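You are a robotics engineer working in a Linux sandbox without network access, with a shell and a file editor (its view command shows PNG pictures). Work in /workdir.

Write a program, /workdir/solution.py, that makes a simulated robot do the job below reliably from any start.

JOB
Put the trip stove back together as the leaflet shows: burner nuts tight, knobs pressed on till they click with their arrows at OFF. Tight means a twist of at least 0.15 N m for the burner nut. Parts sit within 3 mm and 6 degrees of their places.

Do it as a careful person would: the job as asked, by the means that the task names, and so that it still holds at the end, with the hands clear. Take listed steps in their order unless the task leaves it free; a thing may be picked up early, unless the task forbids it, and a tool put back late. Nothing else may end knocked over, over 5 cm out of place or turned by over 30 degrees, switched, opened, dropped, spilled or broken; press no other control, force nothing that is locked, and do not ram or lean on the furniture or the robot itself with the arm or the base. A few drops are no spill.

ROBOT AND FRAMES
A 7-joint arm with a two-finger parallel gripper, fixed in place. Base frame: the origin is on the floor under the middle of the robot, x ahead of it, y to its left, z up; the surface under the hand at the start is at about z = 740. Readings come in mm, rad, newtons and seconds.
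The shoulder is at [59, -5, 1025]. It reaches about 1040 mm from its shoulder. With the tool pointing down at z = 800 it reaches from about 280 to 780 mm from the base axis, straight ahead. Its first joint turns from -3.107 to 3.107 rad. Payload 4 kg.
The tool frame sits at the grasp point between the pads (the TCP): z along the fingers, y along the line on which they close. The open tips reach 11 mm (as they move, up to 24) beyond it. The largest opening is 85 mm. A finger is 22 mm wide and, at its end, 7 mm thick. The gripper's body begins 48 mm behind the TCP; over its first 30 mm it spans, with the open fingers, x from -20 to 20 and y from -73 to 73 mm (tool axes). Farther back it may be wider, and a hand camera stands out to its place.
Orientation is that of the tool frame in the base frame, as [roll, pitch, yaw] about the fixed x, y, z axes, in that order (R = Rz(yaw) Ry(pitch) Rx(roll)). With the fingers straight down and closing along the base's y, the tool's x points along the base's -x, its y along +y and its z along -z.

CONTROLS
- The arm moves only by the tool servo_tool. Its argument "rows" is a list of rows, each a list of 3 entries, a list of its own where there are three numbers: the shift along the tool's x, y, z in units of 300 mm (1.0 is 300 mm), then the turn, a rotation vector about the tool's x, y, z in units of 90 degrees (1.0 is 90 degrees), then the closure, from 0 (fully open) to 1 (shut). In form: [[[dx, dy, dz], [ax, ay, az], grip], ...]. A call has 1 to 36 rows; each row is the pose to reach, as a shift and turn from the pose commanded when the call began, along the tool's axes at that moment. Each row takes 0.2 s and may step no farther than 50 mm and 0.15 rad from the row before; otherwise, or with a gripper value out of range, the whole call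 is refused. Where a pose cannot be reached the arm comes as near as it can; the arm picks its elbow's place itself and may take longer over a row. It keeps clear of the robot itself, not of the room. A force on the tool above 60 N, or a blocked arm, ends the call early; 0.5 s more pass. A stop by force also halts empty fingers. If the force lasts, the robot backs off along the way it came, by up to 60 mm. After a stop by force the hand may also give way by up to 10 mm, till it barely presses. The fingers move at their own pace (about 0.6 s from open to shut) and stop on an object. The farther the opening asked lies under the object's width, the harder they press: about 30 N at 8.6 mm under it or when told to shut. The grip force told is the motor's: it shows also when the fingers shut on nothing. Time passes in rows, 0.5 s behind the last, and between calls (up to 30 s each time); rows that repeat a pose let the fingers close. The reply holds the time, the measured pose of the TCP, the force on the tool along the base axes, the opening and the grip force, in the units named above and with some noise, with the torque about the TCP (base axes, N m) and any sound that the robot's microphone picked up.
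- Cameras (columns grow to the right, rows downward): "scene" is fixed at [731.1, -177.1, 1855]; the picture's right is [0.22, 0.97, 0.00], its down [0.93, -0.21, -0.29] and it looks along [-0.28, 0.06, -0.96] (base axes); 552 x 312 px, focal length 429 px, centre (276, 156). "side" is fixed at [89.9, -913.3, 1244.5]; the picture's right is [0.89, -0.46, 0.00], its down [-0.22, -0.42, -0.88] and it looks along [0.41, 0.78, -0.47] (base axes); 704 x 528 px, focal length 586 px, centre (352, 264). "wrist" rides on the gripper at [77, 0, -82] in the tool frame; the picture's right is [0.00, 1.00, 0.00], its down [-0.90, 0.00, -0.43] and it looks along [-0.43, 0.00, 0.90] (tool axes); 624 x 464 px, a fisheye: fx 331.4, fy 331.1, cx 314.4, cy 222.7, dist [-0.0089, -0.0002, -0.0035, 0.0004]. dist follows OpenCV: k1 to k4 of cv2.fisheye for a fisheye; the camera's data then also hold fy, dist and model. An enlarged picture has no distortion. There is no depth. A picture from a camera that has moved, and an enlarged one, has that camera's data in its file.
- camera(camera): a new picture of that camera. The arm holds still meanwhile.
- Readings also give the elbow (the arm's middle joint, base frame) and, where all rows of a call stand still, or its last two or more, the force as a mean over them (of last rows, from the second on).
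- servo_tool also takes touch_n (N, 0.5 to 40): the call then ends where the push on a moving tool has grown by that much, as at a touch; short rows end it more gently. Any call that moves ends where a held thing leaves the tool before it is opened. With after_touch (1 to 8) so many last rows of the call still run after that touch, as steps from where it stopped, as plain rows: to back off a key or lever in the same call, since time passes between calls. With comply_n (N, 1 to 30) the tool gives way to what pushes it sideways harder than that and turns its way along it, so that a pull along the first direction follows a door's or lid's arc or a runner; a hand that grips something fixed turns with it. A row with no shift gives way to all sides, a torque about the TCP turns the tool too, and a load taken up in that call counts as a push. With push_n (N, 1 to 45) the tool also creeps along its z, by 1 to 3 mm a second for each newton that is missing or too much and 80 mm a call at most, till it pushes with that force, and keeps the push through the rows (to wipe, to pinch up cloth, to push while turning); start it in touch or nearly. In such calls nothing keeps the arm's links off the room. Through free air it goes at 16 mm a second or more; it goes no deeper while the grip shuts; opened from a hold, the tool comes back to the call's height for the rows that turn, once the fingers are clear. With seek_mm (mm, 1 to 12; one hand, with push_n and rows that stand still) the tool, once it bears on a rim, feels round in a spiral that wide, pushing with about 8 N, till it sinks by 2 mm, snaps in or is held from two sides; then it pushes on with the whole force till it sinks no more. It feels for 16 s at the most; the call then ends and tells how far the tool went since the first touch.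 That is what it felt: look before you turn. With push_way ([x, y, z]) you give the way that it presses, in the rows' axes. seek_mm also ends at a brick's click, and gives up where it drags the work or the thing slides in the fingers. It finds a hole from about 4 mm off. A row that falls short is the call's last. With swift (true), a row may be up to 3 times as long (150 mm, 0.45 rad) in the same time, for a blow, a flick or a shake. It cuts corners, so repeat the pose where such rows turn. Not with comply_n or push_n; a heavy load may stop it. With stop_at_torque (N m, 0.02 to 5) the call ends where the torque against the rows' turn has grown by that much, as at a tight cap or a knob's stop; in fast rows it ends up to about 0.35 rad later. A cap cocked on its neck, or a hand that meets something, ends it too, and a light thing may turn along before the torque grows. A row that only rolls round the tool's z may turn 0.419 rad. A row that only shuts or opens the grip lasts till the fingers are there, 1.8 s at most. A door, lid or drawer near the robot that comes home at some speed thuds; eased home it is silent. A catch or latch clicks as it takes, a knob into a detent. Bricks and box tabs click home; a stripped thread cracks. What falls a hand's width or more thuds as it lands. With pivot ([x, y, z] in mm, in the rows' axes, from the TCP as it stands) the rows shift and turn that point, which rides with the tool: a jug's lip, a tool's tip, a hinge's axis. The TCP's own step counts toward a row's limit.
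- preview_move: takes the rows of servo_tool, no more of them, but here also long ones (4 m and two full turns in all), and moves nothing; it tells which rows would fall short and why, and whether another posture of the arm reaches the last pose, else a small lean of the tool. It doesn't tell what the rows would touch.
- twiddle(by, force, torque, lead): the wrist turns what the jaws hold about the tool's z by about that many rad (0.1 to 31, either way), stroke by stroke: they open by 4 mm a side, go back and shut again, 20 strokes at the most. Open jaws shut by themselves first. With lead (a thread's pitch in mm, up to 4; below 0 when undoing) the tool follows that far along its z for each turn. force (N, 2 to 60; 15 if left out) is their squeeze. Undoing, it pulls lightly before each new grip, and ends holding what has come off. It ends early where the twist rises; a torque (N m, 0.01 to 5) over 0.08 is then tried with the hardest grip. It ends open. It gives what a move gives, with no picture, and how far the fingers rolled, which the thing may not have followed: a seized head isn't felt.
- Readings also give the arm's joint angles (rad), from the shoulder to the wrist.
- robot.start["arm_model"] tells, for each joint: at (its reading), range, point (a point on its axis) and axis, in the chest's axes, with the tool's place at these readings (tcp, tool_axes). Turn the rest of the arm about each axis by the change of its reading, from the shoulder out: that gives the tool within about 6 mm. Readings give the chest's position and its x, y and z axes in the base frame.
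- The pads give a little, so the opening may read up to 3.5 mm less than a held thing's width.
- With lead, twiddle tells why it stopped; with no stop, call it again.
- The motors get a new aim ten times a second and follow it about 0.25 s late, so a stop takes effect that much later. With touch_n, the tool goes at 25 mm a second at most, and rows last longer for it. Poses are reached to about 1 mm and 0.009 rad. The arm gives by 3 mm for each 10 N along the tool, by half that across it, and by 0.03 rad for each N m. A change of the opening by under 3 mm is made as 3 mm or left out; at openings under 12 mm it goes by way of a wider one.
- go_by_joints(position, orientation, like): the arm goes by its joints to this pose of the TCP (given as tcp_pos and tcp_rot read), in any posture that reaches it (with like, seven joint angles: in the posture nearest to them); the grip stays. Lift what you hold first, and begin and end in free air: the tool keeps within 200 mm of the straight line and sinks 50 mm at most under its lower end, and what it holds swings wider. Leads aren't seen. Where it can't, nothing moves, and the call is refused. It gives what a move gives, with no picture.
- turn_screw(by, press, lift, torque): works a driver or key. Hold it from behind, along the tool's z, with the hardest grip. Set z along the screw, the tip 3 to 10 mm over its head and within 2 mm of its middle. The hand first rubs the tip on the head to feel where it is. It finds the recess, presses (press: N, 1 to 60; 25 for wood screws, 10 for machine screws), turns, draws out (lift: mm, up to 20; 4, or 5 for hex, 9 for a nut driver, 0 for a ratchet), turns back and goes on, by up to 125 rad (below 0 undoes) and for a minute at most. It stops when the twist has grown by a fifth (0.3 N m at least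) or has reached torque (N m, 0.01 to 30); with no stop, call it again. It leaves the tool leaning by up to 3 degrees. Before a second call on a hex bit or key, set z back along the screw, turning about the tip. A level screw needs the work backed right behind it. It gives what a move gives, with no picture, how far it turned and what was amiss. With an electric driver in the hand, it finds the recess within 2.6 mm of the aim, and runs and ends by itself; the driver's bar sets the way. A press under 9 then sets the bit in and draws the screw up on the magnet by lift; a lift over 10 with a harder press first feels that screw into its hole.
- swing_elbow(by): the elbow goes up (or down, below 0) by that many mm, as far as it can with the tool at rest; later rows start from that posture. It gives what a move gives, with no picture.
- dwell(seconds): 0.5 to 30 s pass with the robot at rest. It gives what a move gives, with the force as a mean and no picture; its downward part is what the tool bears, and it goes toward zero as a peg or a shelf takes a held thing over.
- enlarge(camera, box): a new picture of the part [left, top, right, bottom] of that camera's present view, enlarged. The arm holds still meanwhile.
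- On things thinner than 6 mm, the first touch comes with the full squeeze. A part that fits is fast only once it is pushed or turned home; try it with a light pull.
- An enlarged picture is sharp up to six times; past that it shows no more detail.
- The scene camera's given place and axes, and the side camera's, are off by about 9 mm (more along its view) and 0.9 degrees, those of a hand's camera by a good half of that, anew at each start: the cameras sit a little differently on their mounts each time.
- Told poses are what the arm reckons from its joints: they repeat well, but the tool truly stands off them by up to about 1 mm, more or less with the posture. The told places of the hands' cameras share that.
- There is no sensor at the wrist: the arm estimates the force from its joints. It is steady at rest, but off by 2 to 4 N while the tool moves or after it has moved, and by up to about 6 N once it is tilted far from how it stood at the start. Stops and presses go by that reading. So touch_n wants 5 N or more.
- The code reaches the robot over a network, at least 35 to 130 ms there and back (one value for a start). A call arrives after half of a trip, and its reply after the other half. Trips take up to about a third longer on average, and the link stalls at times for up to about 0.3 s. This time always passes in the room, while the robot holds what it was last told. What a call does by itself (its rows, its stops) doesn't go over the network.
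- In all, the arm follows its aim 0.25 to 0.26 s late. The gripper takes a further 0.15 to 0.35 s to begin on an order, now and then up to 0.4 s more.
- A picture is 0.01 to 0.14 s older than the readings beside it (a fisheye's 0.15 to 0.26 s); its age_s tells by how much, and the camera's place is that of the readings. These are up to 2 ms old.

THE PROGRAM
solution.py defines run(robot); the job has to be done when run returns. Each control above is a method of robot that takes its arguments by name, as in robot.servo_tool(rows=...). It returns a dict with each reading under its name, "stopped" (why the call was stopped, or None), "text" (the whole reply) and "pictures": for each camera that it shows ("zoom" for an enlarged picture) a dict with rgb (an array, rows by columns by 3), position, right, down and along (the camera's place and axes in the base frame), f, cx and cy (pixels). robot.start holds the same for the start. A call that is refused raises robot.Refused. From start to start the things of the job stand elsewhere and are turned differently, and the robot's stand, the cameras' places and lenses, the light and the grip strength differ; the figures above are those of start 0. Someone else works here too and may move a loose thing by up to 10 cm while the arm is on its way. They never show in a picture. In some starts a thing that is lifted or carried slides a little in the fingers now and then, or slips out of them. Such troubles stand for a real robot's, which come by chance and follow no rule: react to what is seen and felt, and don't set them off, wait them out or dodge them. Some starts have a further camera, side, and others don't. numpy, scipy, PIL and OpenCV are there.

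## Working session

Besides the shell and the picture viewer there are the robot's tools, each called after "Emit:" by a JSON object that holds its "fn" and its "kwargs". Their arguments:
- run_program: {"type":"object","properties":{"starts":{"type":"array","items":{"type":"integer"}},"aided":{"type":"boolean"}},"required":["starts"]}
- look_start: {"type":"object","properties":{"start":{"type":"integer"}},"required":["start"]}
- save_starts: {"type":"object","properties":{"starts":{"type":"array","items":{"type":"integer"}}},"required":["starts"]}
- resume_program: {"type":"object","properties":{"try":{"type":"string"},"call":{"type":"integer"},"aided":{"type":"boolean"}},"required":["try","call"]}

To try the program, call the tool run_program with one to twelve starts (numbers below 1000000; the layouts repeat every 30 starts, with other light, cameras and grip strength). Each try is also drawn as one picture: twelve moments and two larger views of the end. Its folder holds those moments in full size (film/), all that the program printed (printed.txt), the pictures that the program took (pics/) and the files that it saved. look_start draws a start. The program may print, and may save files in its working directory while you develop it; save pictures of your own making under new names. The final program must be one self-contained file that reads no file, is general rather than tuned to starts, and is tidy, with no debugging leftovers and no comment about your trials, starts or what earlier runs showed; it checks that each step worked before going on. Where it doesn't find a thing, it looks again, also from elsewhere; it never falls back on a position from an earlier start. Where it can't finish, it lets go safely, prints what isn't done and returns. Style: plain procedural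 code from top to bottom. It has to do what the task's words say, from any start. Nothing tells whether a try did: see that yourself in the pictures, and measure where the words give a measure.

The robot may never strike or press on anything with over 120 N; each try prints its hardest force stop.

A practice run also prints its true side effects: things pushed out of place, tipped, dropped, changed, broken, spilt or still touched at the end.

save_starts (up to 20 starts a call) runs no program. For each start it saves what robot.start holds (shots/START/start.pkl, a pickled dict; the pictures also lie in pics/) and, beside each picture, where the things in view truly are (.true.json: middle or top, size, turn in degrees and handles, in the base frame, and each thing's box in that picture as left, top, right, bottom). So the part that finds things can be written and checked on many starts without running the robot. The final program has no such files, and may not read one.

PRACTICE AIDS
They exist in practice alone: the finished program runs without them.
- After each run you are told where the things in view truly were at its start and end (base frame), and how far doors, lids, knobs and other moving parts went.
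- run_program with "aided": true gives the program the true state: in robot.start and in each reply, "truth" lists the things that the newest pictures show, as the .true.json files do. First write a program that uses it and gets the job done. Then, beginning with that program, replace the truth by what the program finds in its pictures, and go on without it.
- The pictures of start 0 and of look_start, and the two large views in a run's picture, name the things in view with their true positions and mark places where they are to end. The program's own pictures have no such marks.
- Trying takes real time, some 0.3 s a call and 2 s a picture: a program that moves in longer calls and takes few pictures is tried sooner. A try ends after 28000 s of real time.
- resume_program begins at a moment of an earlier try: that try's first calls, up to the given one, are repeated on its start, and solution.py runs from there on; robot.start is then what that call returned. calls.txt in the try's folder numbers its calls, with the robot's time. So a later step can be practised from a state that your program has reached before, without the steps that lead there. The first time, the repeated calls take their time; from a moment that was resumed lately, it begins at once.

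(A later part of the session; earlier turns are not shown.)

```bash
cd /workdir; cat src/01_*.py src/02_*.py src/03_*.py
```

```text
"""Puts the two-burner trip stove back together, step by step as its leaflet shows.

Lengths are in mm and angles in rad. A pose is a pair (position, 3x3 axes) in the base frame.
The stove's frame has its origin in the middle of the white top, x to the right and y to the back.
A part's frame has its origin in the middle of its foot and z up; its x runs along a bar or a
screen, and against the arrow of a knob. A bar that lies on its side counts as a kind of its own:
its foot is the lower face of its rail, and its legs point along -y.
"""
from functools import partial
from types import SimpleNamespace

import cv2
import numpy as np
from scipy.ndimage import map_coordinates
from scipy.optimize import least_squares
from scipy.spatial.transform import Rotation

UP = np.array([0.0, 0.0, 1.0])
FLIP = np.diag([1.0, -1.0, -1.0])

# The robot.
FULL_OPENING = 85.2
WRIST_LENGTH = 309.5
WRIST_RANGE = (254.0, 725.0)
HEADING_RANGE = 2.55
ELBOW_SWING = 1.25
HOME_JOINTS = [0.0, 0.3, 0.0, 1.6, 0.0, 1.2, 0.0]

# The stove.
TABLE_Z = 740.0
STOVE_HEIGHT = 55.0
POSTS = [(-95, 15), (95, 15)]
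STUD_TIP = 49.0
STEMS = [(-95, -90), (95, -90)]
SOCKETS = [(x, y) for x in (-140, -50, 50, 140) for y in (-55, 85)]
BAR_PLACES = [(x, 15, np.pi / 2) for x in (-50, 50, 140, -140)]
SCREEN_PLACES = [(-200.5, 10.4, np.pi / 2), (-98, 112.4, 0), (98, 112.4, 0), (200.5, 10.4, np.pi / 2)]

# Points round the stove to look down on (x, y, z), from how far, and how far round them to search.
FIRST_SURVEY = [(345, 40, 60, 260, 170), (340, -140, 15, 260, 170), (20, -190, -55, 330, 290),
                (-380, -140, -55, 350, 290), (-400, 140, -55, 350, 290)]
SECOND_SURVEY = [(-290, 230, -55, 300, 260), (-500, 0, -55, 300, 260), (-220, -200, -55, 300, 260),
                 (150, -200, -55, 300, 260), (400, -80, 15, 300, 260), (380, 120, 60, 260, 220)]

# The parts. half: half length and half width; width: what the jaws read on it; tips: how high over
# its foot the fingertips hold it; seat: its foot over the stove's top; entry: how far over that it
# meets its post, stem or socket; circles: radius and height of its rim, foot and hole; ribs: how
# many there are on its top; rack: its foot over the table; rounding: the radius of its upper edge.
PAN, BRASS, COPPER, PLATE, NUT = "drip pan", "brass ring", "copper ring", "burner plate", "burner nut"
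KNOB, BAR, SCREEN, LYING_BAR = "knob", "grate bar", "windscreen", "lying bar"
ROUND, RACKED = (PAN, BRASS, COPPER, PLATE, NUT, KNOB), (BAR, SCREEN)
KINDS = {
    PAN: dict(half=(52, 52), height=16, width=32, tips=6, seat=0, entry=49, circles=[(51.7, 10.3)]),
    BRASS: dict(half=(27, 27), height=8, width=53.5, tips=1.2, seat=16, entry=33, ribs=29,
                circles=[(26.4, 8), (26.3, 0)]),
    COPPER: dict(half=(21, 21), height=8, width=41.2, tips=1.2, seat=24, entry=25, ribs=23,
                 circles=[(20.45, 8), (20.45, 0)]),
    PLATE: dict(half=(29, 29), height=8, width=57.4, tips=1.2, seat=32, entry=17,
                circles=[(28.6, 8), (28.3, 0), (4.9, 8)]),
    NUT: dict(half=(12, 12), height=10.5, width=23.5, tips=1.5, seat=40, entry=9,
              circles=[(11.5, 10.5), (11.2, 1.5), (3.4, 10.5)]),
    KNOB: dict(half=(17, 17), height=24.5, width=33.6, tips=1.5, seat=1.5, entry=12, circles=[(16.9, 11.5), (16.9, 0)]),
    BAR: dict(half=(78, 5), height=63, width=10, tips=41, seat=0, entry=12, rack=8, rounding=2),
    SCREEN: dict(half=(90, 3), height=108, width=3.5, tips=61, seat=0, entry=24, rack=8, rounding=3),
    LYING_BAR: dict(half=(78, 6), height=10, width=12.8, tips=1.0),
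}

# What the program knows at the moment: the last reading, the pose and grip last asked for, the
# camera's correction, the stove's pose, the loose parts in sight, the parts that are mounted, and
# where a part of a kind last went astray.
S = SimpleNamespace()


class GiveUp(Exception):
    """A step that cannot be finished."""


def about_z(angle):
    return Rotation.from_rotvec(angle * UP).as_matrix()


def wrap(angle):
    return (angle + np.pi) % (2 * np.pi) - np.pi


def yaw_of(axes):
    return np.arctan2(axes[1, 0] - axes[0, 1], axes[0, 0] + axes[1, 1])


def tilt_of(axes):
    return np.arccos(np.clip(axes[2, 2], -1, 1))


def on_stove(x, y, z=0.0):
    return S.stove[0] + S.stove[1] @ np.array([x, y, z], float)


def back_heading():
    return yaw_of(S.stove[1]) + np.pi / 2


# ---------------------------------------------------------------- the arm

def tool_pose():
    return np.array(S.now["tcp_pos"], float), Rotation.from_euler("xyz", S.now["tcp_rot"]).as_matrix()


def attitude(heading, lean=0.0):
    """Fingers down, the camera towards heading, the wrist leaning over the camera by lean."""
    return about_z(heading) @ Rotation.from_rotvec([0, lean, 0]).as_matrix() @ FLIP


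def tip_length(opening):
    return np.interp(opening, [0, 17, 30.5, 42.5, 55, 68.5, 85.2], [23.6, 24, 23.4, 22.1, 19.6, 16.6, 10.7])


def bearing(point):
    return np.arctan2(point[1] - S.shoulder[1], point[0] - S.shoulder[0])


def wrist_of(pose):
    return pose[0] - WRIST_LENGTH * pose[1][:, 2]


def reach_fault(pose):
    """How far, roughly in mm, a pose lies outside of what the arm reaches with ease."""
    wrist = wrist_of(pose)
    span = wrist - S.shoulder
    roll = abs(wrap(yaw_of(pose[1] @ FLIP) - bearing(wrist)))
    distance = np.linalg.norm(span)
    return max(0, WRIST_RANGE[0] - distance, distance - WRIST_RANGE[1], 170 - np.hypot(*span[:2]),
               200 * (roll - HEADING_RANGE))


def between(start, end, step=42.0):
    """Poses from start to end. The hand turns the way that its last joint has room for."""
    first, last = yaw_of(start[1] @ FLIP), yaw_of(end[1] @ FLIP)
    tilts = [Rotation.from_matrix(about_z(-h) @ pose[1] @ FLIP).as_rotvec()
             for h, pose in ((first, start), (last, end))]
    turn = wrap(last - first)
    if abs(turn) > 0.6:
        bearings = bearing(wrist_of(start)), bearing(wrist_of(end))
        roll = S.now["joint angles"][6] if start is S.aim else 0.0
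        turn = bearings[1] + wrap(last - bearings[1]) - (bearings[0] + roll + wrap(first - bearings[0] - roll))
    angle = np.hypot(turn, np.linalg.norm(tilts[1] - tilts[0]))
    count = int(max(1, np.ceil(np.linalg.norm(end[0] - start[0]) / step), np.ceil(angle / 0.135)))
    return [(start[0] + t * (end[0] - start[0]),
             about_z(first + t * turn) @ Rotation.from_rotvec(tilts[0] + t * (tilts[1] - tilts[0])).as_matrix() @ FLIP)
            for t in np.arange(1, count + 1) / count]


def follow(poses, **options):
    """Sends the poses as rows. True if the tool got to the last one."""
    for first in range(0, len(poses), 36):
        batch = poses[first:first + 36]
        origin, axes = S.aim
        rows = [[list((p - origin) @ axes / 300), list(Rotation.from_matrix(axes.T @ a).as_rotvec() / (np.pi / 2)),
                 S.closure] for p, a in batch]
        S.now = S.robot.servo_tool(rows=rows, **options)
        if S.now["stopped"] or "out of reach" in S.now["text"]:
            S.aim = tool_pose()
            return False
        S.aim = batch[-1]
    return True


def pause():
    follow([S.aim] * 2)


def catch_up():
    """At rest in free air: takes over the tool's pose if it is not where the aim was reckoned to be."""
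    position, axes = tool_pose()
    turned = Rotation.from_matrix(axes.T @ S.aim[1]).magnitude() > 0.03
    astray = turned or np.linalg.norm(position - S.aim[0]) > 3
    if astray:
        S.aim = position, axes if turned else S.aim[1]
        say("caught up", turned)
    return astray


def move(position, axes=None, step=42.0, **options):
    return follow(between(S.aim, (np.array(position, float), S.aim[1] if axes is None else axes), step), **options)


def rise(height, **options):
    return move(S.aim[0] + height * UP, **options)


def lower_to(height, touch, line=UP):
    """Goes down along a line till the TCP is at a height or something is touched. Gives how far over it it ends."""
    (position, axes), slope = S.aim, line / line[2]
    move(position + slope * (height - position[2]), step=4, touch_n=touch)
    if "line" in (S.now["stopped"] or ""):
        S.aim = position + slope * (tool_pose()[0][2] - position[2]), axes
    return tool_pose()[0][2] - height


def settle(position, axes, point=(0, 0, 0)):
    """Moves to a pose in free air and takes out what is left of the error at a point of the tool's frame.
    True if it got there."""
    arrived = move(position, axes)
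    for _ in range(4):
        here = tool_pose()
        turn = Rotation.from_matrix(axes @ here[1].T).as_rotvec()
        mend = Rotation.from_rotvec(0.7 * turn * (abs(turn) > 0.007) * np.any(point)).as_matrix()
        error = position + axes @ point - here[0] - mend @ here[1] @ point
        arrived = arrived and np.linalg.norm(S.now["ft_force"]) < 20
        if not arrived or np.hypot(*error[:2]) < 0.45 and abs(error[2]) < 1.5 and np.allclose(mend, np.eye(3)):
            break
        arrived = move(S.aim[0] + 0.7 * error, mend @ S.aim[1])
    if arrived:
        S.aim = np.array(position, float), S.aim[1]
    return arrived


def jaws(opening):
    S.closure = float(np.clip(1 - opening / FULL_OPENING, 0, 1))
    follow([S.aim])


def go_home(heading):
    """Brings the arm into its elbow-up posture, high over the table."""
    rise(max(0.0, 1090 - S.aim[0][2]))
    position = about_z(heading) @ [370, 0, 1100] + S.shoulder * [1, 1, 0]
    axes = attitude(heading, -0.25)
    try:
        S.now = S.robot.go_by_joints(position=list(position), like=[heading] + HOME_JOINTS[1:],
                                     orientation=list(Rotation.from_matrix(axes).as_euler("xyz")))
        S.aim = tool_pose()
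    except S.robot.Refused:
        move(position, axes)
    pause()


# ---------------------------------------------------------------- pictures

def told_camera(picture):
    axes = np.column_stack([picture["right"], picture["down"], picture["along"]])
    return np.array(picture["position"], float), Rotation.from_matrix(axes).as_matrix()


def corrected(camera, fix):
    return camera[0] + camera[1] @ fix[:3], camera[1] @ Rotation.from_rotvec(fix[3:]).as_matrix()


def camera_at(pose):
    return pose[0] + pose[1] @ S.mount[0], pose[1] @ S.mount[1]


def project(view, points, camera=None):
    """Array columns and rows at which points appear in a view."""
    eye, axes = camera or corrected(view["camera"], S.fix)
    x, y, z = np.moveaxis((points - eye) @ axes, -1, 0)
    if "dist" in view:
        radius = np.maximum(np.hypot(x, y), 1e-9)
        angle = np.arctan2(radius, z)
        scale = angle * np.polyval([*view["dist"][::-1], 1], angle ** 2) / radius
    else:
        scale = 1 / np.maximum(z, 1e-3)
    return np.stack([view["cx"] + view["f"] * x * scale, view["cy"] + view.get("fy", view["f"]) * y * scale], -1) - 0.5


def look(at=None, radius=0.0):
    """A picture of the hand's camera: all of it, or enlarged round a point."""
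    if at is None:
        view = dict(S.robot.camera(camera="wrist")["pictures"]["wrist"])
    else:
        camera = corrected(camera_at(tool_pose()), S.fix)
        size = np.array(S.lens["rgb"].shape[1::-1])
        half = np.clip(S.lens["f"] * radius / np.linalg.norm(at - camera[0]), 55, size[1] / 2 - 1)
        middle = np.clip(project(S.lens, at, camera), half, size - half)
        box = [int(v) for v in (*(middle - half), *(middle + half))]
        view = dict(S.robot.enlarge(camera="wrist", box=box)["pictures"]["zoom"])
    view.update(camera=told_camera(view), tool=tool_pose(), opening=S.now["grip_width"],
                image=cv2.GaussianBlur(view["rgb"].astype(np.float32), (0, 0), 0.7 if at is None else 1.2))
    return view


def sample(view, pixels):
    pixels = pixels.astype(np.float32)
    return cv2.remap(view["image"], pixels[..., 0], pixels[..., 1], cv2.INTER_LINEAR, borderMode=cv2.BORDER_REPLICATE)


def behind_hand(view, points):
    position, axes = view["tool"]
    eye = (corrected(view["camera"], S.fix)[0] - position) @ axes
    sight = (points - position) @ axes - eye
    half, tip = view["opening"] / 2, tip_length(view["opening"])
    hidden = np.zeros(points.shape[:-1], bool)
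    for x in (21, 16, 12, 8, 4, 0, -4, -8, -12):
        share = (x - eye[0]) / np.minimum(sight[..., 0], -1e-6)
        y, z = abs(eye[1] + share * sight[..., 1]), eye[2] + share * sight[..., 2]
        outer = np.interp(tip - z, [0, 18, 36, 60], [half + 10, half + 13, half + 24, 85])
        hidden |= (share < 1) & (z < (tip + 2 if x <= 12 else tip - 36)) & (y < outer) & ((y > half - 1.5) | (z < -42))
    return hidden


def behind_stove(eye, points):
    origin, axes = S.stove
    eye, points = (eye - origin) @ axes, (points - origin) @ axes
    crossing = points + (eye - points) * (points[..., 2] / (points[..., 2] - eye[2]))[..., None]
    return (points[..., 2] < -8) & (abs(crossing[..., 0]) < 212) & (abs(crossing[..., 1]) < 127)


def in_sight(view, points):
    eye, axes = corrected(view["camera"], S.fix)
    pixels = project(view, points)
    sight = points - eye
    seen = (pixels > 3).all(-1) & (pixels < np.array(view["rgb"].shape[1::-1]) - 4).all(-1)
    seen &= (sight @ axes[:, 2] > 0.55 * np.linalg.norm(sight, axis=-1)) & ~behind_hand(view, points)
    return seen if S.stove is None else seen & ~behind_stove(eye, points)


def plan_view(view, middle, half, cell):
    """A view redrawn on a level square: its points, their colours and which of them are in sight."""
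    steps = np.arange(-int(half / cell), int(half / cell) + 1) * cell
    points = middle + np.stack([*np.meshgrid(steps, steps), np.zeros((len(steps),) * 2)], -1)
    return points, sample(view, project(view, points)), in_sight(view, points)


# ---------------------------------------------------------------- outlines
# An outline is an array of rows: a point on an edge, the level outward normal there, and the sort of
# edge: any, one at a foot (seen only on the side that faces the camera), or one that is white inside.
ANY, FOOT, WHITE = 0, 1, 2


def circle(radius, z, sort=ANY):
    angles = np.linspace(0, 2 * np.pi, int(np.clip(4 * radius, 20, 96)), endpoint=False)
    x, y = np.cos(angles), np.sin(angles)
    return np.column_stack([radius * x, radius * y, 0 * x + z, x, y, 0 * x, 0 * x + sort])


def polygon(corners, z, spacing, sort=ANY):
    """The corners go round anticlockwise."""
    rows = []
    for a, b in zip(np.array(corners, float), np.roll(corners, -1, 0)):
        length = np.linalg.norm(b - a)
        for share in np.linspace(0, 1, max(6, int(length / spacing)) + 4)[2:-2]:
            rows.append([*(a + share * (b - a)), z, (b[1] - a[1]) / length, (a[0] - b[0]) / length, 0, sort])
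    return np.array(rows)


def rectangle(x, y, z, spacing, sort=ANY):
    return polygon([(-x, -y), (x, -y), (x, y), (-x, y)], z, spacing, sort)


STOVE_OUTLINE = rectangle(208, 123, -1.4, 6, WHITE)


def edge_field(channels, seen, weak, power):
    """Unit complex numbers that point across the edges, faded out where these are weaker than weak.

    With power 1 they point to the darker side; power 2 doubles the angle, so that the side does not count."""
    slopes = -(cv2.Sobel(channels, cv2.CV_32F, 1, 0) + 1j * cv2.Sobel(channels, cv2.CV_32F, 0, 1)) / 8
    field = np.atleast_3d(slopes ** power).mean(-1)
    return field / (abs(field) + weak ** power) * cv2.erode(seen.astype(np.uint8), np.ones((3, 3)))


def votes(field, outline, yaw, cell, power):
    """For each cell, the share of the outline that lies on edges if its middle is put there."""
    points = (outline[:, :3] @ about_z(yaw).T)[:, :2] / cell
    size = int(abs(points).max()) + 2
    kernel = np.zeros((2 * size + 1,) * 2, np.complex64)
    columns, rows = np.rint(points + size).astype(int).T
    normals = (outline[:, 3] + 1j * outline[:, 4]) * np.exp(1j * yaw)
    np.add.at(kernel, (rows, columns), normals ** power / len(outline))
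    return sum(cv2.filter2D(part(field).astype(np.float32), -1, np.ascontiguousarray(part(kernel)),
                            borderType=cv2.BORDER_CONSTANT) for part in (np.real, np.imag))


def find_edges(view, outline, pose, reach):
    """Looks across an outline for the nearest clear edges, up to reach mm away.

    Gives the outline's points in sight, the pixels of their edges, the way across each in mm per pixel,
    and the contrast there."""
    points, normals = pose[0] + outline[:, :3] @ pose[1].T, outline[:, 3:6] @ pose[1].T
    eye, axes = corrected(view["camera"], S.fix)
    distance = np.linalg.norm(eye - points, axis=1)
    seen = in_sight(view, points) & ((outline[:, 6] != FOOT) | (((eye - points) * normals).sum(1) > 0.05 * distance))
    if not seen.any():
        return outline[:0, :3], np.zeros((0, 2)), np.zeros((0, 2)), np.zeros(0)
    points, normals = points[seen], normals[seen]
    scale = view["f"] / (distance[seen] if "dist" in view else (points - eye) @ axes[:, 2])
    pixels = project(view, points)
    along = project(view, points + np.cross(pose[1][:, 2], normals) * 0.1) - pixels
    along /= np.linalg.norm(along, axis=1)[:, None]
    across = along[:, ::-1] * [-1, 1]
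    count = int(2 * reach * scale.mean()) + 4
    steps = np.arange(-count, count + 1) * 0.5
    profile = sum(sample(view, (pixels + shift * along)[:, None] + steps[:, None] * across[:, None])
                  for shift in (-1.5, 0, 1.5)) / 3
    change = profile[:, :-2] - profile[:, 2:]
    slope = np.where(outline[seen, 6:] == WHITE, 1.7 * change[..., 2].clip(0), np.linalg.norm(change, axis=-1))
    peak = (slope[:, 1:-1] >= slope[:, 2:]) & (slope[:, 1:-1] >= slope[:, :-2])
    best = (slope[:, 1:-1] * peak * np.exp(-(steps[2:-2] / steps[-1]) ** 2)).argmax(1) + 1
    index = np.arange(len(best))
    before, at, after = (slope[index, best + k] for k in (-1, 0, 1))
    offset = steps[best + 1] + 0.5 * np.clip(0.5 * (before - after) / np.minimum(before - 2 * at + after, -1e-6), -1, 1)
    contrast = at * peak[index, best - 1] / (profile[index, best + 1].mean(-1) + 30)
    return outline[seen, :3], pixels + offset[:, None] * across, across / scale[:, None], contrast


def misfit(view, edges, pose, camera=None):
    points, pixels, across, _ = edges
    return ((project(view, pose[0] + points @ pose[1].T, camera) - pixels) * across).sum(1)


def clear_edges(view, outline, pose, reach):
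    edges = find_edges(view, outline, pose, reach)
    return [values[edges[3] > 0.04] for values in edges]


def shifted(pose, change):
    return pose[0] + pose[1] @ change[:3], pose[1] @ Rotation.from_rotvec(change[3:]).as_matrix()


def fit(views, outline, pose, slack, reaches):
    """Moves a pose till the outline lies on the edges of the views. slack: how far it may well be off,
    in its own axes (three shifts, three turns); 0 holds a value fast."""
    slack, amounts = np.array(slack, float), np.zeros(6)
    cameras = [corrected(view["camera"], S.fix) for view in views]

    def errors(values, found):
        moved = shifted(pose, values * slack)
        misfits = [misfit(view, edges, moved, camera) for view, edges, camera in zip(views, found, cameras)]
        return np.concatenate(misfits + [0.3 * values])

    for reach in reaches:
        found = [clear_edges(view, outline, shifted(pose, amounts * slack), reach) for view in views]
        if sum(len(edges[0]) for edges in found) < 8:
            break
        amounts = least_squares(errors, amounts, args=(found,), loss="cauchy", f_scale=max(0.2, reach / 3),
                                max_nfev=20).x
    return shifted(pose, amounts * slack)


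def support(view, outline, pose, tolerance=0.5):
    """The share of an outline that is in sight, and the share of that which lies on edges."""
    edges = find_edges(view, outline, pose, 1.5 * tolerance)
    if len(edges[0]) < 8:
        return 0.0, 0.0
    on_edge = (abs(misfit(view, edges, pose)) < tolerance) & (edges[3] > 0.04)
    return len(on_edge) / (len(outline) - (outline[:, 6] == FOOT).sum() / 2), on_edge.mean()


def agreement(views, outline, pose, tolerance):
    """How well an outline lies on the edges of all views, from 0 to 1. Of three, two have to show it."""
    shares, goods = np.transpose([support(view, outline, pose, tolerance) for view in views])
    return shares @ goods / max(shares.sum(), 0.75 * len(views) - 0.74)


def best_fit(views, outline, pose, starts, slack, tolerance):
    """The best of the fits that begin at some shifts from a pose, and how well it agrees."""
    poses = [fit(views, outline, shifted(pose, np.r_[start, 0, 0, 0.0]), slack, (2.5, 1.2, 0.6)) for start in starts]
    scores = [agreement(views, outline, pose, tolerance) for pose in poses]
    return poses[int(np.argmax(scores))], max(scores)
```

```bash
cd /workdir; cat src/04_*.py src/05_*.py src/dev.py src/t10.py
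```

```text
# ---------------------------------------------------------------- finding the stove

def spot_stove(view):
    """The pose of the white rectangle that faces the robot, or None."""
    middle = view["tool"][0] * [1, 1, 0] + (TABLE_Z + STOVE_HEIGHT) * UP
    points, colours, seen = plan_view(view, middle, 640, 4.0)
    field = edge_field(cv2.GaussianBlur(np.log(colours[..., 2] + 20), (0, 0), 1.6), seen, 0.04, 1)
    whiteness = colours[..., 2] / (colours[..., 0] + 10) * seen
    whiteness = cv2.blur(whiteness, (40, 40)) / (cv2.blur(seen * 1.0, (40, 40)) + 1e-3)
    best = (-1.0, None)
    for yaw in bearing(middle) - np.pi / 2 + np.arange(-1.3, 1.3, 0.04):
        score = votes(field, STOVE_OUTLINE, yaw, 4.0, 1) * whiteness
        cell = np.unravel_index(score.argmax(), score.shape)
        if score[cell] > best[0]:
            best = score[cell], (points[cell], about_z(yaw))
    pose = fit([view], STOVE_OUTLINE, best[1], (20, 20, 10, 0.02, 0.02, 0.05), (20, 12, 6, 3))
    share, good = support(view, STOVE_OUTLINE, pose, 2.0)
    return (pose[0], about_z(yaw_of(pose[1]))) if share > 0.45 and good > 0.7 else None


def calibrate():
    """Fits the stove's pose and the true place of the hand's camera to views of the white top."""
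    views = []
    for x, y, z, turn, lean in ((0, -60, 280, 0, -0.23), (-115, 0, 135, 1.57, 0), (0, -20, 110, 0, 0.3),
                                (115, 0, 135, -1.57, 0), (0, 0, 110, 0, -0.42)):
        goal = on_stove(x, y, z), attitude(back_heading() + turn, lean)
        follow(between(S.aim, goal) + [goal] * 2)
        views.append(look())
    quality = solve_calibration(views)
    bare = np.array([[x, y, 0] for x in (-180, -20, 20, 180) for y in (-30, 0, 30, 55)])
    S.white = np.median(sample(views[0], project(views[0], S.stove[0] + bare @ S.stove[1].T)[None])[0], axis=0)
    return views if quality > 0.7 else None


def solve_calibration(views):
    rough = S.stove
    slack = np.array([6, 6, 6, 0.01, 0.01, 0.01, 20, 20, 20, 0.05])

    def unpack(amounts):
        values = amounts * slack
        return values[:6], shifted(rough, np.r_[values[6:9], 0, 0, values[9]])

    def errors(amounts, found):
        fix, stove = unpack(amounts)
        return np.concatenate([misfit(view, edges, stove, corrected(view["camera"], fix))
                               for view, edges in zip(views, found)] + [0.3 * amounts])

    seen = [fit([view], STOVE_OUTLINE, rough, (10, 10, 10, 0.02, 0.02, 0.02), (16, 8, 3)) for view in views]
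    amounts = np.zeros(10)
    for reach in (3.0, 2.0, 1.5):
        found = [clear_edges(view, STOVE_OUTLINE, pose, reach) for view, pose in zip(views, seen)]
        loss = "soft_l1" if reach > 2 else "cauchy"
        amounts = least_squares(errors, amounts, args=(found,), loss=loss, f_scale=0.4).x
        S.fix, S.stove = unpack(amounts)
        seen = [S.stove] * len(views)
    return np.mean([support(view, STOVE_OUTLINE, S.stove, 1.0)[1] for view in views])


def find_stove():
    """Finds the stove and calibrates the camera on it. Gives the views that were taken of it."""
    for heading in (0.25, -0.3, 0.8, -0.85, 1.35):
        S.stove, S.fix = None, np.zeros(6)
        go_home(heading)
        S.stove = spot_stove(look())
        views = None if S.stove is None else calibrate()
        if views:
            return views
    raise GiveUp("the stove was not found")


def open_outline(view, held):
    """The stretches of the stove's outline that no screen hides."""
    points = S.stove[0] + STOVE_OUTLINE[:, :3] @ S.stove[1].T
    lines = points[:, None] + (view["camera"][0] - points)[:, None] * np.linspace(0, 1, 80)[:, None]
    screens = [part["pose"] for part in S.mounted if part["kind"] == SCREEN]
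    screens += [held_pose(held)] if held is not None and held["kind"] == SCREEN else []
    hidden = np.zeros(len(points), bool)
    for position, axes in screens:
        hidden |= (abs((lines - position) @ axes - 54 * UP) < [94, 6, 58]).all(-1).any(-1)
    return STOVE_OUTLINE[~hidden]


def stove_in_place(held):
    view = look()
    outline = open_outline(view, held)
    share, good = support(view, outline, S.stove, 1.8)
    return share * len(outline) < 25 or good > 0.4


def overview():
    return on_stove(0, -60, 280), attitude(back_heading(), -0.23)


def find_stove_again(held):
    """Looks at the stove from above. If it has moved, the parts on it have gone along."""
    travel(overview(), held)
    if stove_in_place(held):
        return
    old, S.stove = S.stove, None
    new = spot_stove(look())
    S.stove = old if new is None else (np.array([*new[0][:2], old[0][2]]), new[1])
    travel(overview(), held)
    view = look()
    S.stove = fit([view], open_outline(view, held), S.stove, (5, 5, 0, 0, 0, 0.02), (6, 3, 1.5))
    for part in S.mounted:
        position, axes = grip_of(old, part["pose"])
        part["pose"] = on_stove(*position), S.stove[1] @ axes


def viewpoint(point, distance, slants=(0, 0.12, -0.12, 0.25, -0.25, 0.37, 0.5, 0.62)):
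    """A pose from which the camera looks down on a point, at the first of the slants that is within reach."""
    heading = bearing(point)
    poses = []
    for slant in slants:
        axes = attitude(heading, -0.23 - slant)
        eye = point + about_z(heading) @ [-distance * np.sin(slant), 0, distance * np.cos(slant)]
        poses.append((eye - axes @ S.mount[0], axes))
    return min(poses, key=reach_fault)


def begin(robot):
    S.robot, S.now, S.lens = robot, robot.start, robot.start["pictures"]["wrist"]
    S.aim = tool_pose()
    S.closure = 0.0
    first, second = S.now["arm_model"]["point"][:2]
    S.shoulder = S.now["chest position"] + np.array([first[0], first[1], second[2]]) @ S.now["chest axes"]
    eye, axes = told_camera(S.lens)
    S.mount = (eye - S.aim[0]) @ S.aim[1], S.aim[1].T @ axes
    S.fix, S.stove, S.loose, S.mounted, S.lost, S.held = np.zeros(6), None, [], [], {}, None


# ---------------------------------------------------------------- finding the parts

def outline_of(kind):
    spec = KINDS[kind]
    if kind in ROUND:
        return np.vstack([circle(radius, z, FOOT if z < 2 else ANY) for radius, z in spec["circles"]])
    if kind == LYING_BAR:
        legs = [[x + 3.5 * side, -y, 5, side, 0, 0, ANY]
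                for x in (-70, 70) for side in (-1, 1) for y in range(12, 52, 2)]
        feet = [[x + side, -57, 5, 0, -1, 0, ANY] for x in (-70, 70) for side in (-1, -0.5, 0, 0.5, 1)]
        return np.vstack([rectangle(78, 6, 8, 5), rectangle(78, 6, 1, 5, FOOT), legs, feet])
    (length, width), rounding = spec["half"], spec["rounding"]
    z = spec["height"] - rounding
    sides = [[x, side * width, z, 0, side, 0, ANY] for x in np.arange(4 - length, length - 3, 2.5) for side in (-1, 1)]
    ends = [[side * (length - rounding + rounding * np.cos(a)), (width - rounding) * a + rounding * np.sin(a), z,
             side * np.cos(a), np.sin(a), 0, ANY] for a in np.linspace(-0.7, 0.7, 9) for side in (-1, 1)]
    if kind == BAR:
        ends = [[side * length, y, z, side, 0, 0, ANY] for y in np.linspace(-2.5, 2.5, 9) for side in (-1, 1)]
    return np.array(sides + ends)


OUTLINES = {kind: outline_of(kind) for kind in KINDS}
RIMS = {kind: circle(*spec["circles"][0]) if kind in ROUND else OUTLINES[kind] for kind, spec in KINDS.items()}
ARROW = polygon([(-15.5, 0), (-2.3, -3.85), (-2.3, 3.85)], 24.5, 1, WHITE)
KNOB_OUTLINE = np.vstack([OUTLINES[KNOB], ARROW])


def colours_at(view, pose, points):
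    """The colours, against the stove's white, of those of a part's points that are in sight."""
    points = pose[0] + points @ pose[1].T
    return ((sample(view, project(view, points)[None])[0] + 2) / S.white)[in_sight(view, points)]


def right_colour(view, kind, pose):
    rim, inward = RIMS[kind], KINDS[kind]["half"][1] * (1 if kind in RACKED else 0.3)
    colours = colours_at(view, pose, rim[:, :3] - inward * rim[:, 3:6])
    if not len(colours):
        return False
    red, blue = np.median(colours[:, ::2] / colours[:, 1:2], axis=0)
    grey = 0.85 < red < 1.27 and blue > 0.8
    return {PAN: red < 1.5 and blue > 0.65, BRASS: blue < 0.65, COPPER: red > 1.2 and blue < 0.8,
            KNOB: red > 1.35 and blue > 0.74 or red > 3, SCREEN: red < 0.92}.get(kind, grey)


def arrow_pose(view, pose):
    """A knob's pose, turned so that the arrow in the model lies on the white one."""
    def contrast(axes):
        white = colours_at(view, (pose[0], axes), np.array([[-x, y, 24.5] for x in (4, 6, 8, 10) for y in (-1, 0, 1)]))
        red = colours_at(view, (pose[0], axes), np.array([[x, y, 24.5] for x in (1, 5, 9) for y in (-2, 2)]))
        return np.mean(white[:, 1]) - np.mean(red[:, 1]) if len(white) > 6 and len(red) else -1

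    axes = max((pose[1] @ about_z(turn) for turn in np.arange(0, 2 * np.pi, 0.07)), key=contrast)
    return fit([view], KNOB_OUTLINE, (pose[0], axes), (1, 1, 0, 0, 0, 0.1), (1.5, 0.8))


def find_kind(view, kind, middle, half, yaws=(0.0,), least=0.58):
    """Upright parts of a kind that stand at the level of middle, within half of it; the best first."""
    rim = RIMS[kind]
    distance = np.linalg.norm(middle + rim[0, 2] * UP - view["camera"][0])
    cell = float(np.clip(distance / 280, 0.7, 1.3))
    points, colours, seen = plan_view(view, middle + rim[0, 2] * UP, half + KINDS[kind]["half"][0] + 3, cell)
    field = edge_field(cv2.GaussianBlur(np.log(colours + 20), (0, 0), 0.8), seen, 0.02, 2)
    scores = np.array([votes(field, rim, yaw, cell, 2) for yaw in yaws])
    score = scores.max(0) * (np.linalg.norm((points - middle)[..., :2], axis=-1) <= half)
    rows, columns = np.nonzero((score >= least) & (score >= cv2.dilate(score, np.ones((9, 9)))))
    found = []
    for row, column in sorted(zip(rows, columns), key=lambda at: -score[at])[:60]:
        pose = points[row, column] - rim[0, 2] * UP, about_z(yaws[scores[:, row, column].argmax()])
        part = dict(kind=kind, pose=pose, score=score[row, column],
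                    distance=np.linalg.norm(pose[0] - view["camera"][0]))
        if not any(overlap(part, other) for other in found) and right_colour(view, kind, pose):
            slack = (2, 2, 0, 0, 0, 0) if kind in ROUND else (5, 2, 0, 0, 0, 0.03)
            part["pose"] = fit([view], OUTLINES[kind], pose, slack, (2.0, 1.0))
            found.append(part)
    return found


def footprint(kind, pose):
    """A part as a box with rounded corners: x, y, yaw, half sizes without the rounding, rounding, top."""
    length, width = KINDS[kind]["half"]
    return [*pose[0][:2], yaw_of(pose[1]), length - width, 0, width, pose[0][2] + KINDS[kind]["height"]]


def side_distance(points, boxes):
    """How far each of the points lies beside each of the boxes."""
    boxes = np.array(boxes, float)
    way = (points[..., 0, None] - boxes[:, 0] + 1j * (points[..., 1, None] - boxes[:, 1])) * np.exp(-1j * boxes[:, 2])
    x, y = abs(way.real) - boxes[:, 3], abs(way.imag) - boxes[:, 4]
    return np.hypot(x.clip(0), y.clip(0)) + np.minimum(np.maximum(x, y), 0) - boxes[:, 5]


def overlap(part, other):
    room = KINDS[part["kind"]]["half"][1] + (12 if part["kind"] == other["kind"] and part["kind"] in RACKED else -4)
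    return side_distance(part["pose"][0], [footprint(other["kind"], other["pose"])])[0] < room


def missing(kind):
    return (4 if kind in RACKED else 2) - sum(part["kind"] == kind for part in S.mounted)


def table_point(point, kind=PAN):
    """The point under this one at which a loose part's foot lies."""
    return np.array([point[0], point[1], S.stove[0][2] - STOVE_HEIGHT + KINDS[kind].get("rack", 0)])


def note_parts(view, kinds, middle, half):
    """Brings the list of loose parts up to date with what a view shows round a point of the table."""
    for kind in [kind for kind in kinds if missing(kind)]:
        yaws = np.arange(0, np.pi, 0.05) if kind in RACKED else (0.0,)
        for part in find_kind(view, kind, table_point(middle, kind), half, yaws):
            if side_distance(part["pose"][0], [stove_boxes()[0]])[0] > (60 if kind == SCREEN else 0):
                note(part)


def note(part):
    """Of two finds in the same spot, the clearer and nearer one stays."""
    rivals = [other for other in S.loose if overlap(part, other) or overlap(other, part)]
    if all(trust(other) <= trust(part) for other in rivals):
        S.loose = [other for other in S.loose if not any(other is rival for rival in rivals)] + [part]


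def trust(part):
    """A find counts for little if there are as many clearer ones of its kind elsewhere as the stove still lacks."""
    clearer = sum(other["kind"] == part["kind"] and other["score"] > part["score"] and not overlap(part, other)
                  for other in S.loose)
    surplus = clearer >= missing(part["kind"])
    return part["score"] - part["distance"] / 1000 + 0.15 * (part["kind"] == PAN) - surplus


def forget(part):
    S.loose = [other for other in S.loose if other is not part]


def find_leaflet(views):
    """The middle of the leaflet's lower edge and its axes: a grey patch that no view sees through."""
    grey = None
    for view in views:
        points, colours, seen = plan_view(view, on_stove(0, 260, -STOVE_HEIGHT), 480, 4.0)
        ratio = (colours[..., 2] + 2) / (colours[..., 0] + 2) * S.white[0] / S.white[2]
        ratio = np.where(seen, np.minimum(ratio, 0.9), 9)
        grey = ratio if grey is None else np.minimum(grey, ratio)
    field = edge_field(cv2.GaussianBlur(np.minimum(grey, 0.9).astype(np.float32), (0, 0), 1.2), grey < 9, 0.02, 1)
    behind = (points - S.stove[0]) @ S.stove[1][:, 1] > 190
    best = 0.15, (on_stove(0, 140, -STOVE_HEIGHT), S.stove[1]), 330
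    for yaw in yaw_of(S.stove[1]) + np.arange(-0.5, 0.5, 0.04):
        score = votes(field, rectangle(208, 95, 0, 6), yaw, 4.0, 1) * behind
        cell = np.unravel_index(score.argmax(), score.shape)
        if score[cell] > best[0]:
            best = score[cell], (points[cell] - about_z(yaw) @ [0, 95, 0], about_z(yaw)), 215
    S.leaflet = best[1:]


def survey(kinds, again=False):
    """Looks over the table from above; again: from other places than the first time."""
    views = []
    for x, y, z, distance, half in SECOND_SURVEY if again else FIRST_SURVEY:
        racks = z > 0
        if racks and not any(kind in RACKED for kind in kinds):
            continue
        travel(viewpoint(on_stove(x, y, z), distance))
        views.append(look())
        note_parts(views[-1], [kind for kind in kinds if (kind in RACKED) == racks], on_stove(x, y), half)
    return views


# ================= development only
import pickle, time
DEVLOG = []
_look = look
def look(at=None, radius=0.0):
    import inspect
    view = _look(at, radius)
    rec = {k: v for k, v in view.items() if k not in ("image", "rgb")}
    rec.update(png=cv2.imencode(".png", view["rgb"], [cv2.IMWRITE_PNG_COMPRESSION, 1])[1], tag=[f.function for f in inspect.stack(0)[1:4] if f.function not in ("look_at", "look_about")][0], t=S.now["t"], zoom=at is not None, at=at,
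               truth=S.now.get("truth"), joints=S.now["joint angles"],
               state={k: v for k, v in vars(S).items() if k not in ("robot", "now", "lens")})
    with open("log.pkl", "ab") as f:
        pickle.dump(rec, f)
    return view
def say(*a):
    if a and str(a[0]) in ("LOST", "STUCK", "NOT SEATED", "ASTRAY", "FALLEN", "DROP", "BLOCKED", "LEAN"):
        print("[%6.1f]" % S.now["t"], *[str(x)[:40] for x in a])
    with open("say.txt", "a") as f:
        print("[%6.1f]" % S.now["t"], *a, file=f)
np.set_printoptions(precision=2, suppress=True, linewidth=200)
_begin = begin
def begin(robot):
    class R:
        Refused = robot.Refused
        start = robot.start
        def __getattr__(self, name):
            def call(**k):
                r = getattr(robot, name)(**k)
                if "tcp_pos" in r:
                    with open("calls.pkl", "ab") as f:
                        pickle.dump((name, k, {a: b for a, b in r.items() if a != "pictures"}), f)
                    if "heard" in r["text"]:
                        say("HEARD", name, r["text"].split("heard")[1].split("\n")[0])
                return r
            return call
    _begin(R())
def dev_steps(s):
    return s
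def dev_force(kind, attempt):
    return False
def dev_steps(s):
    return s[16:20]
```

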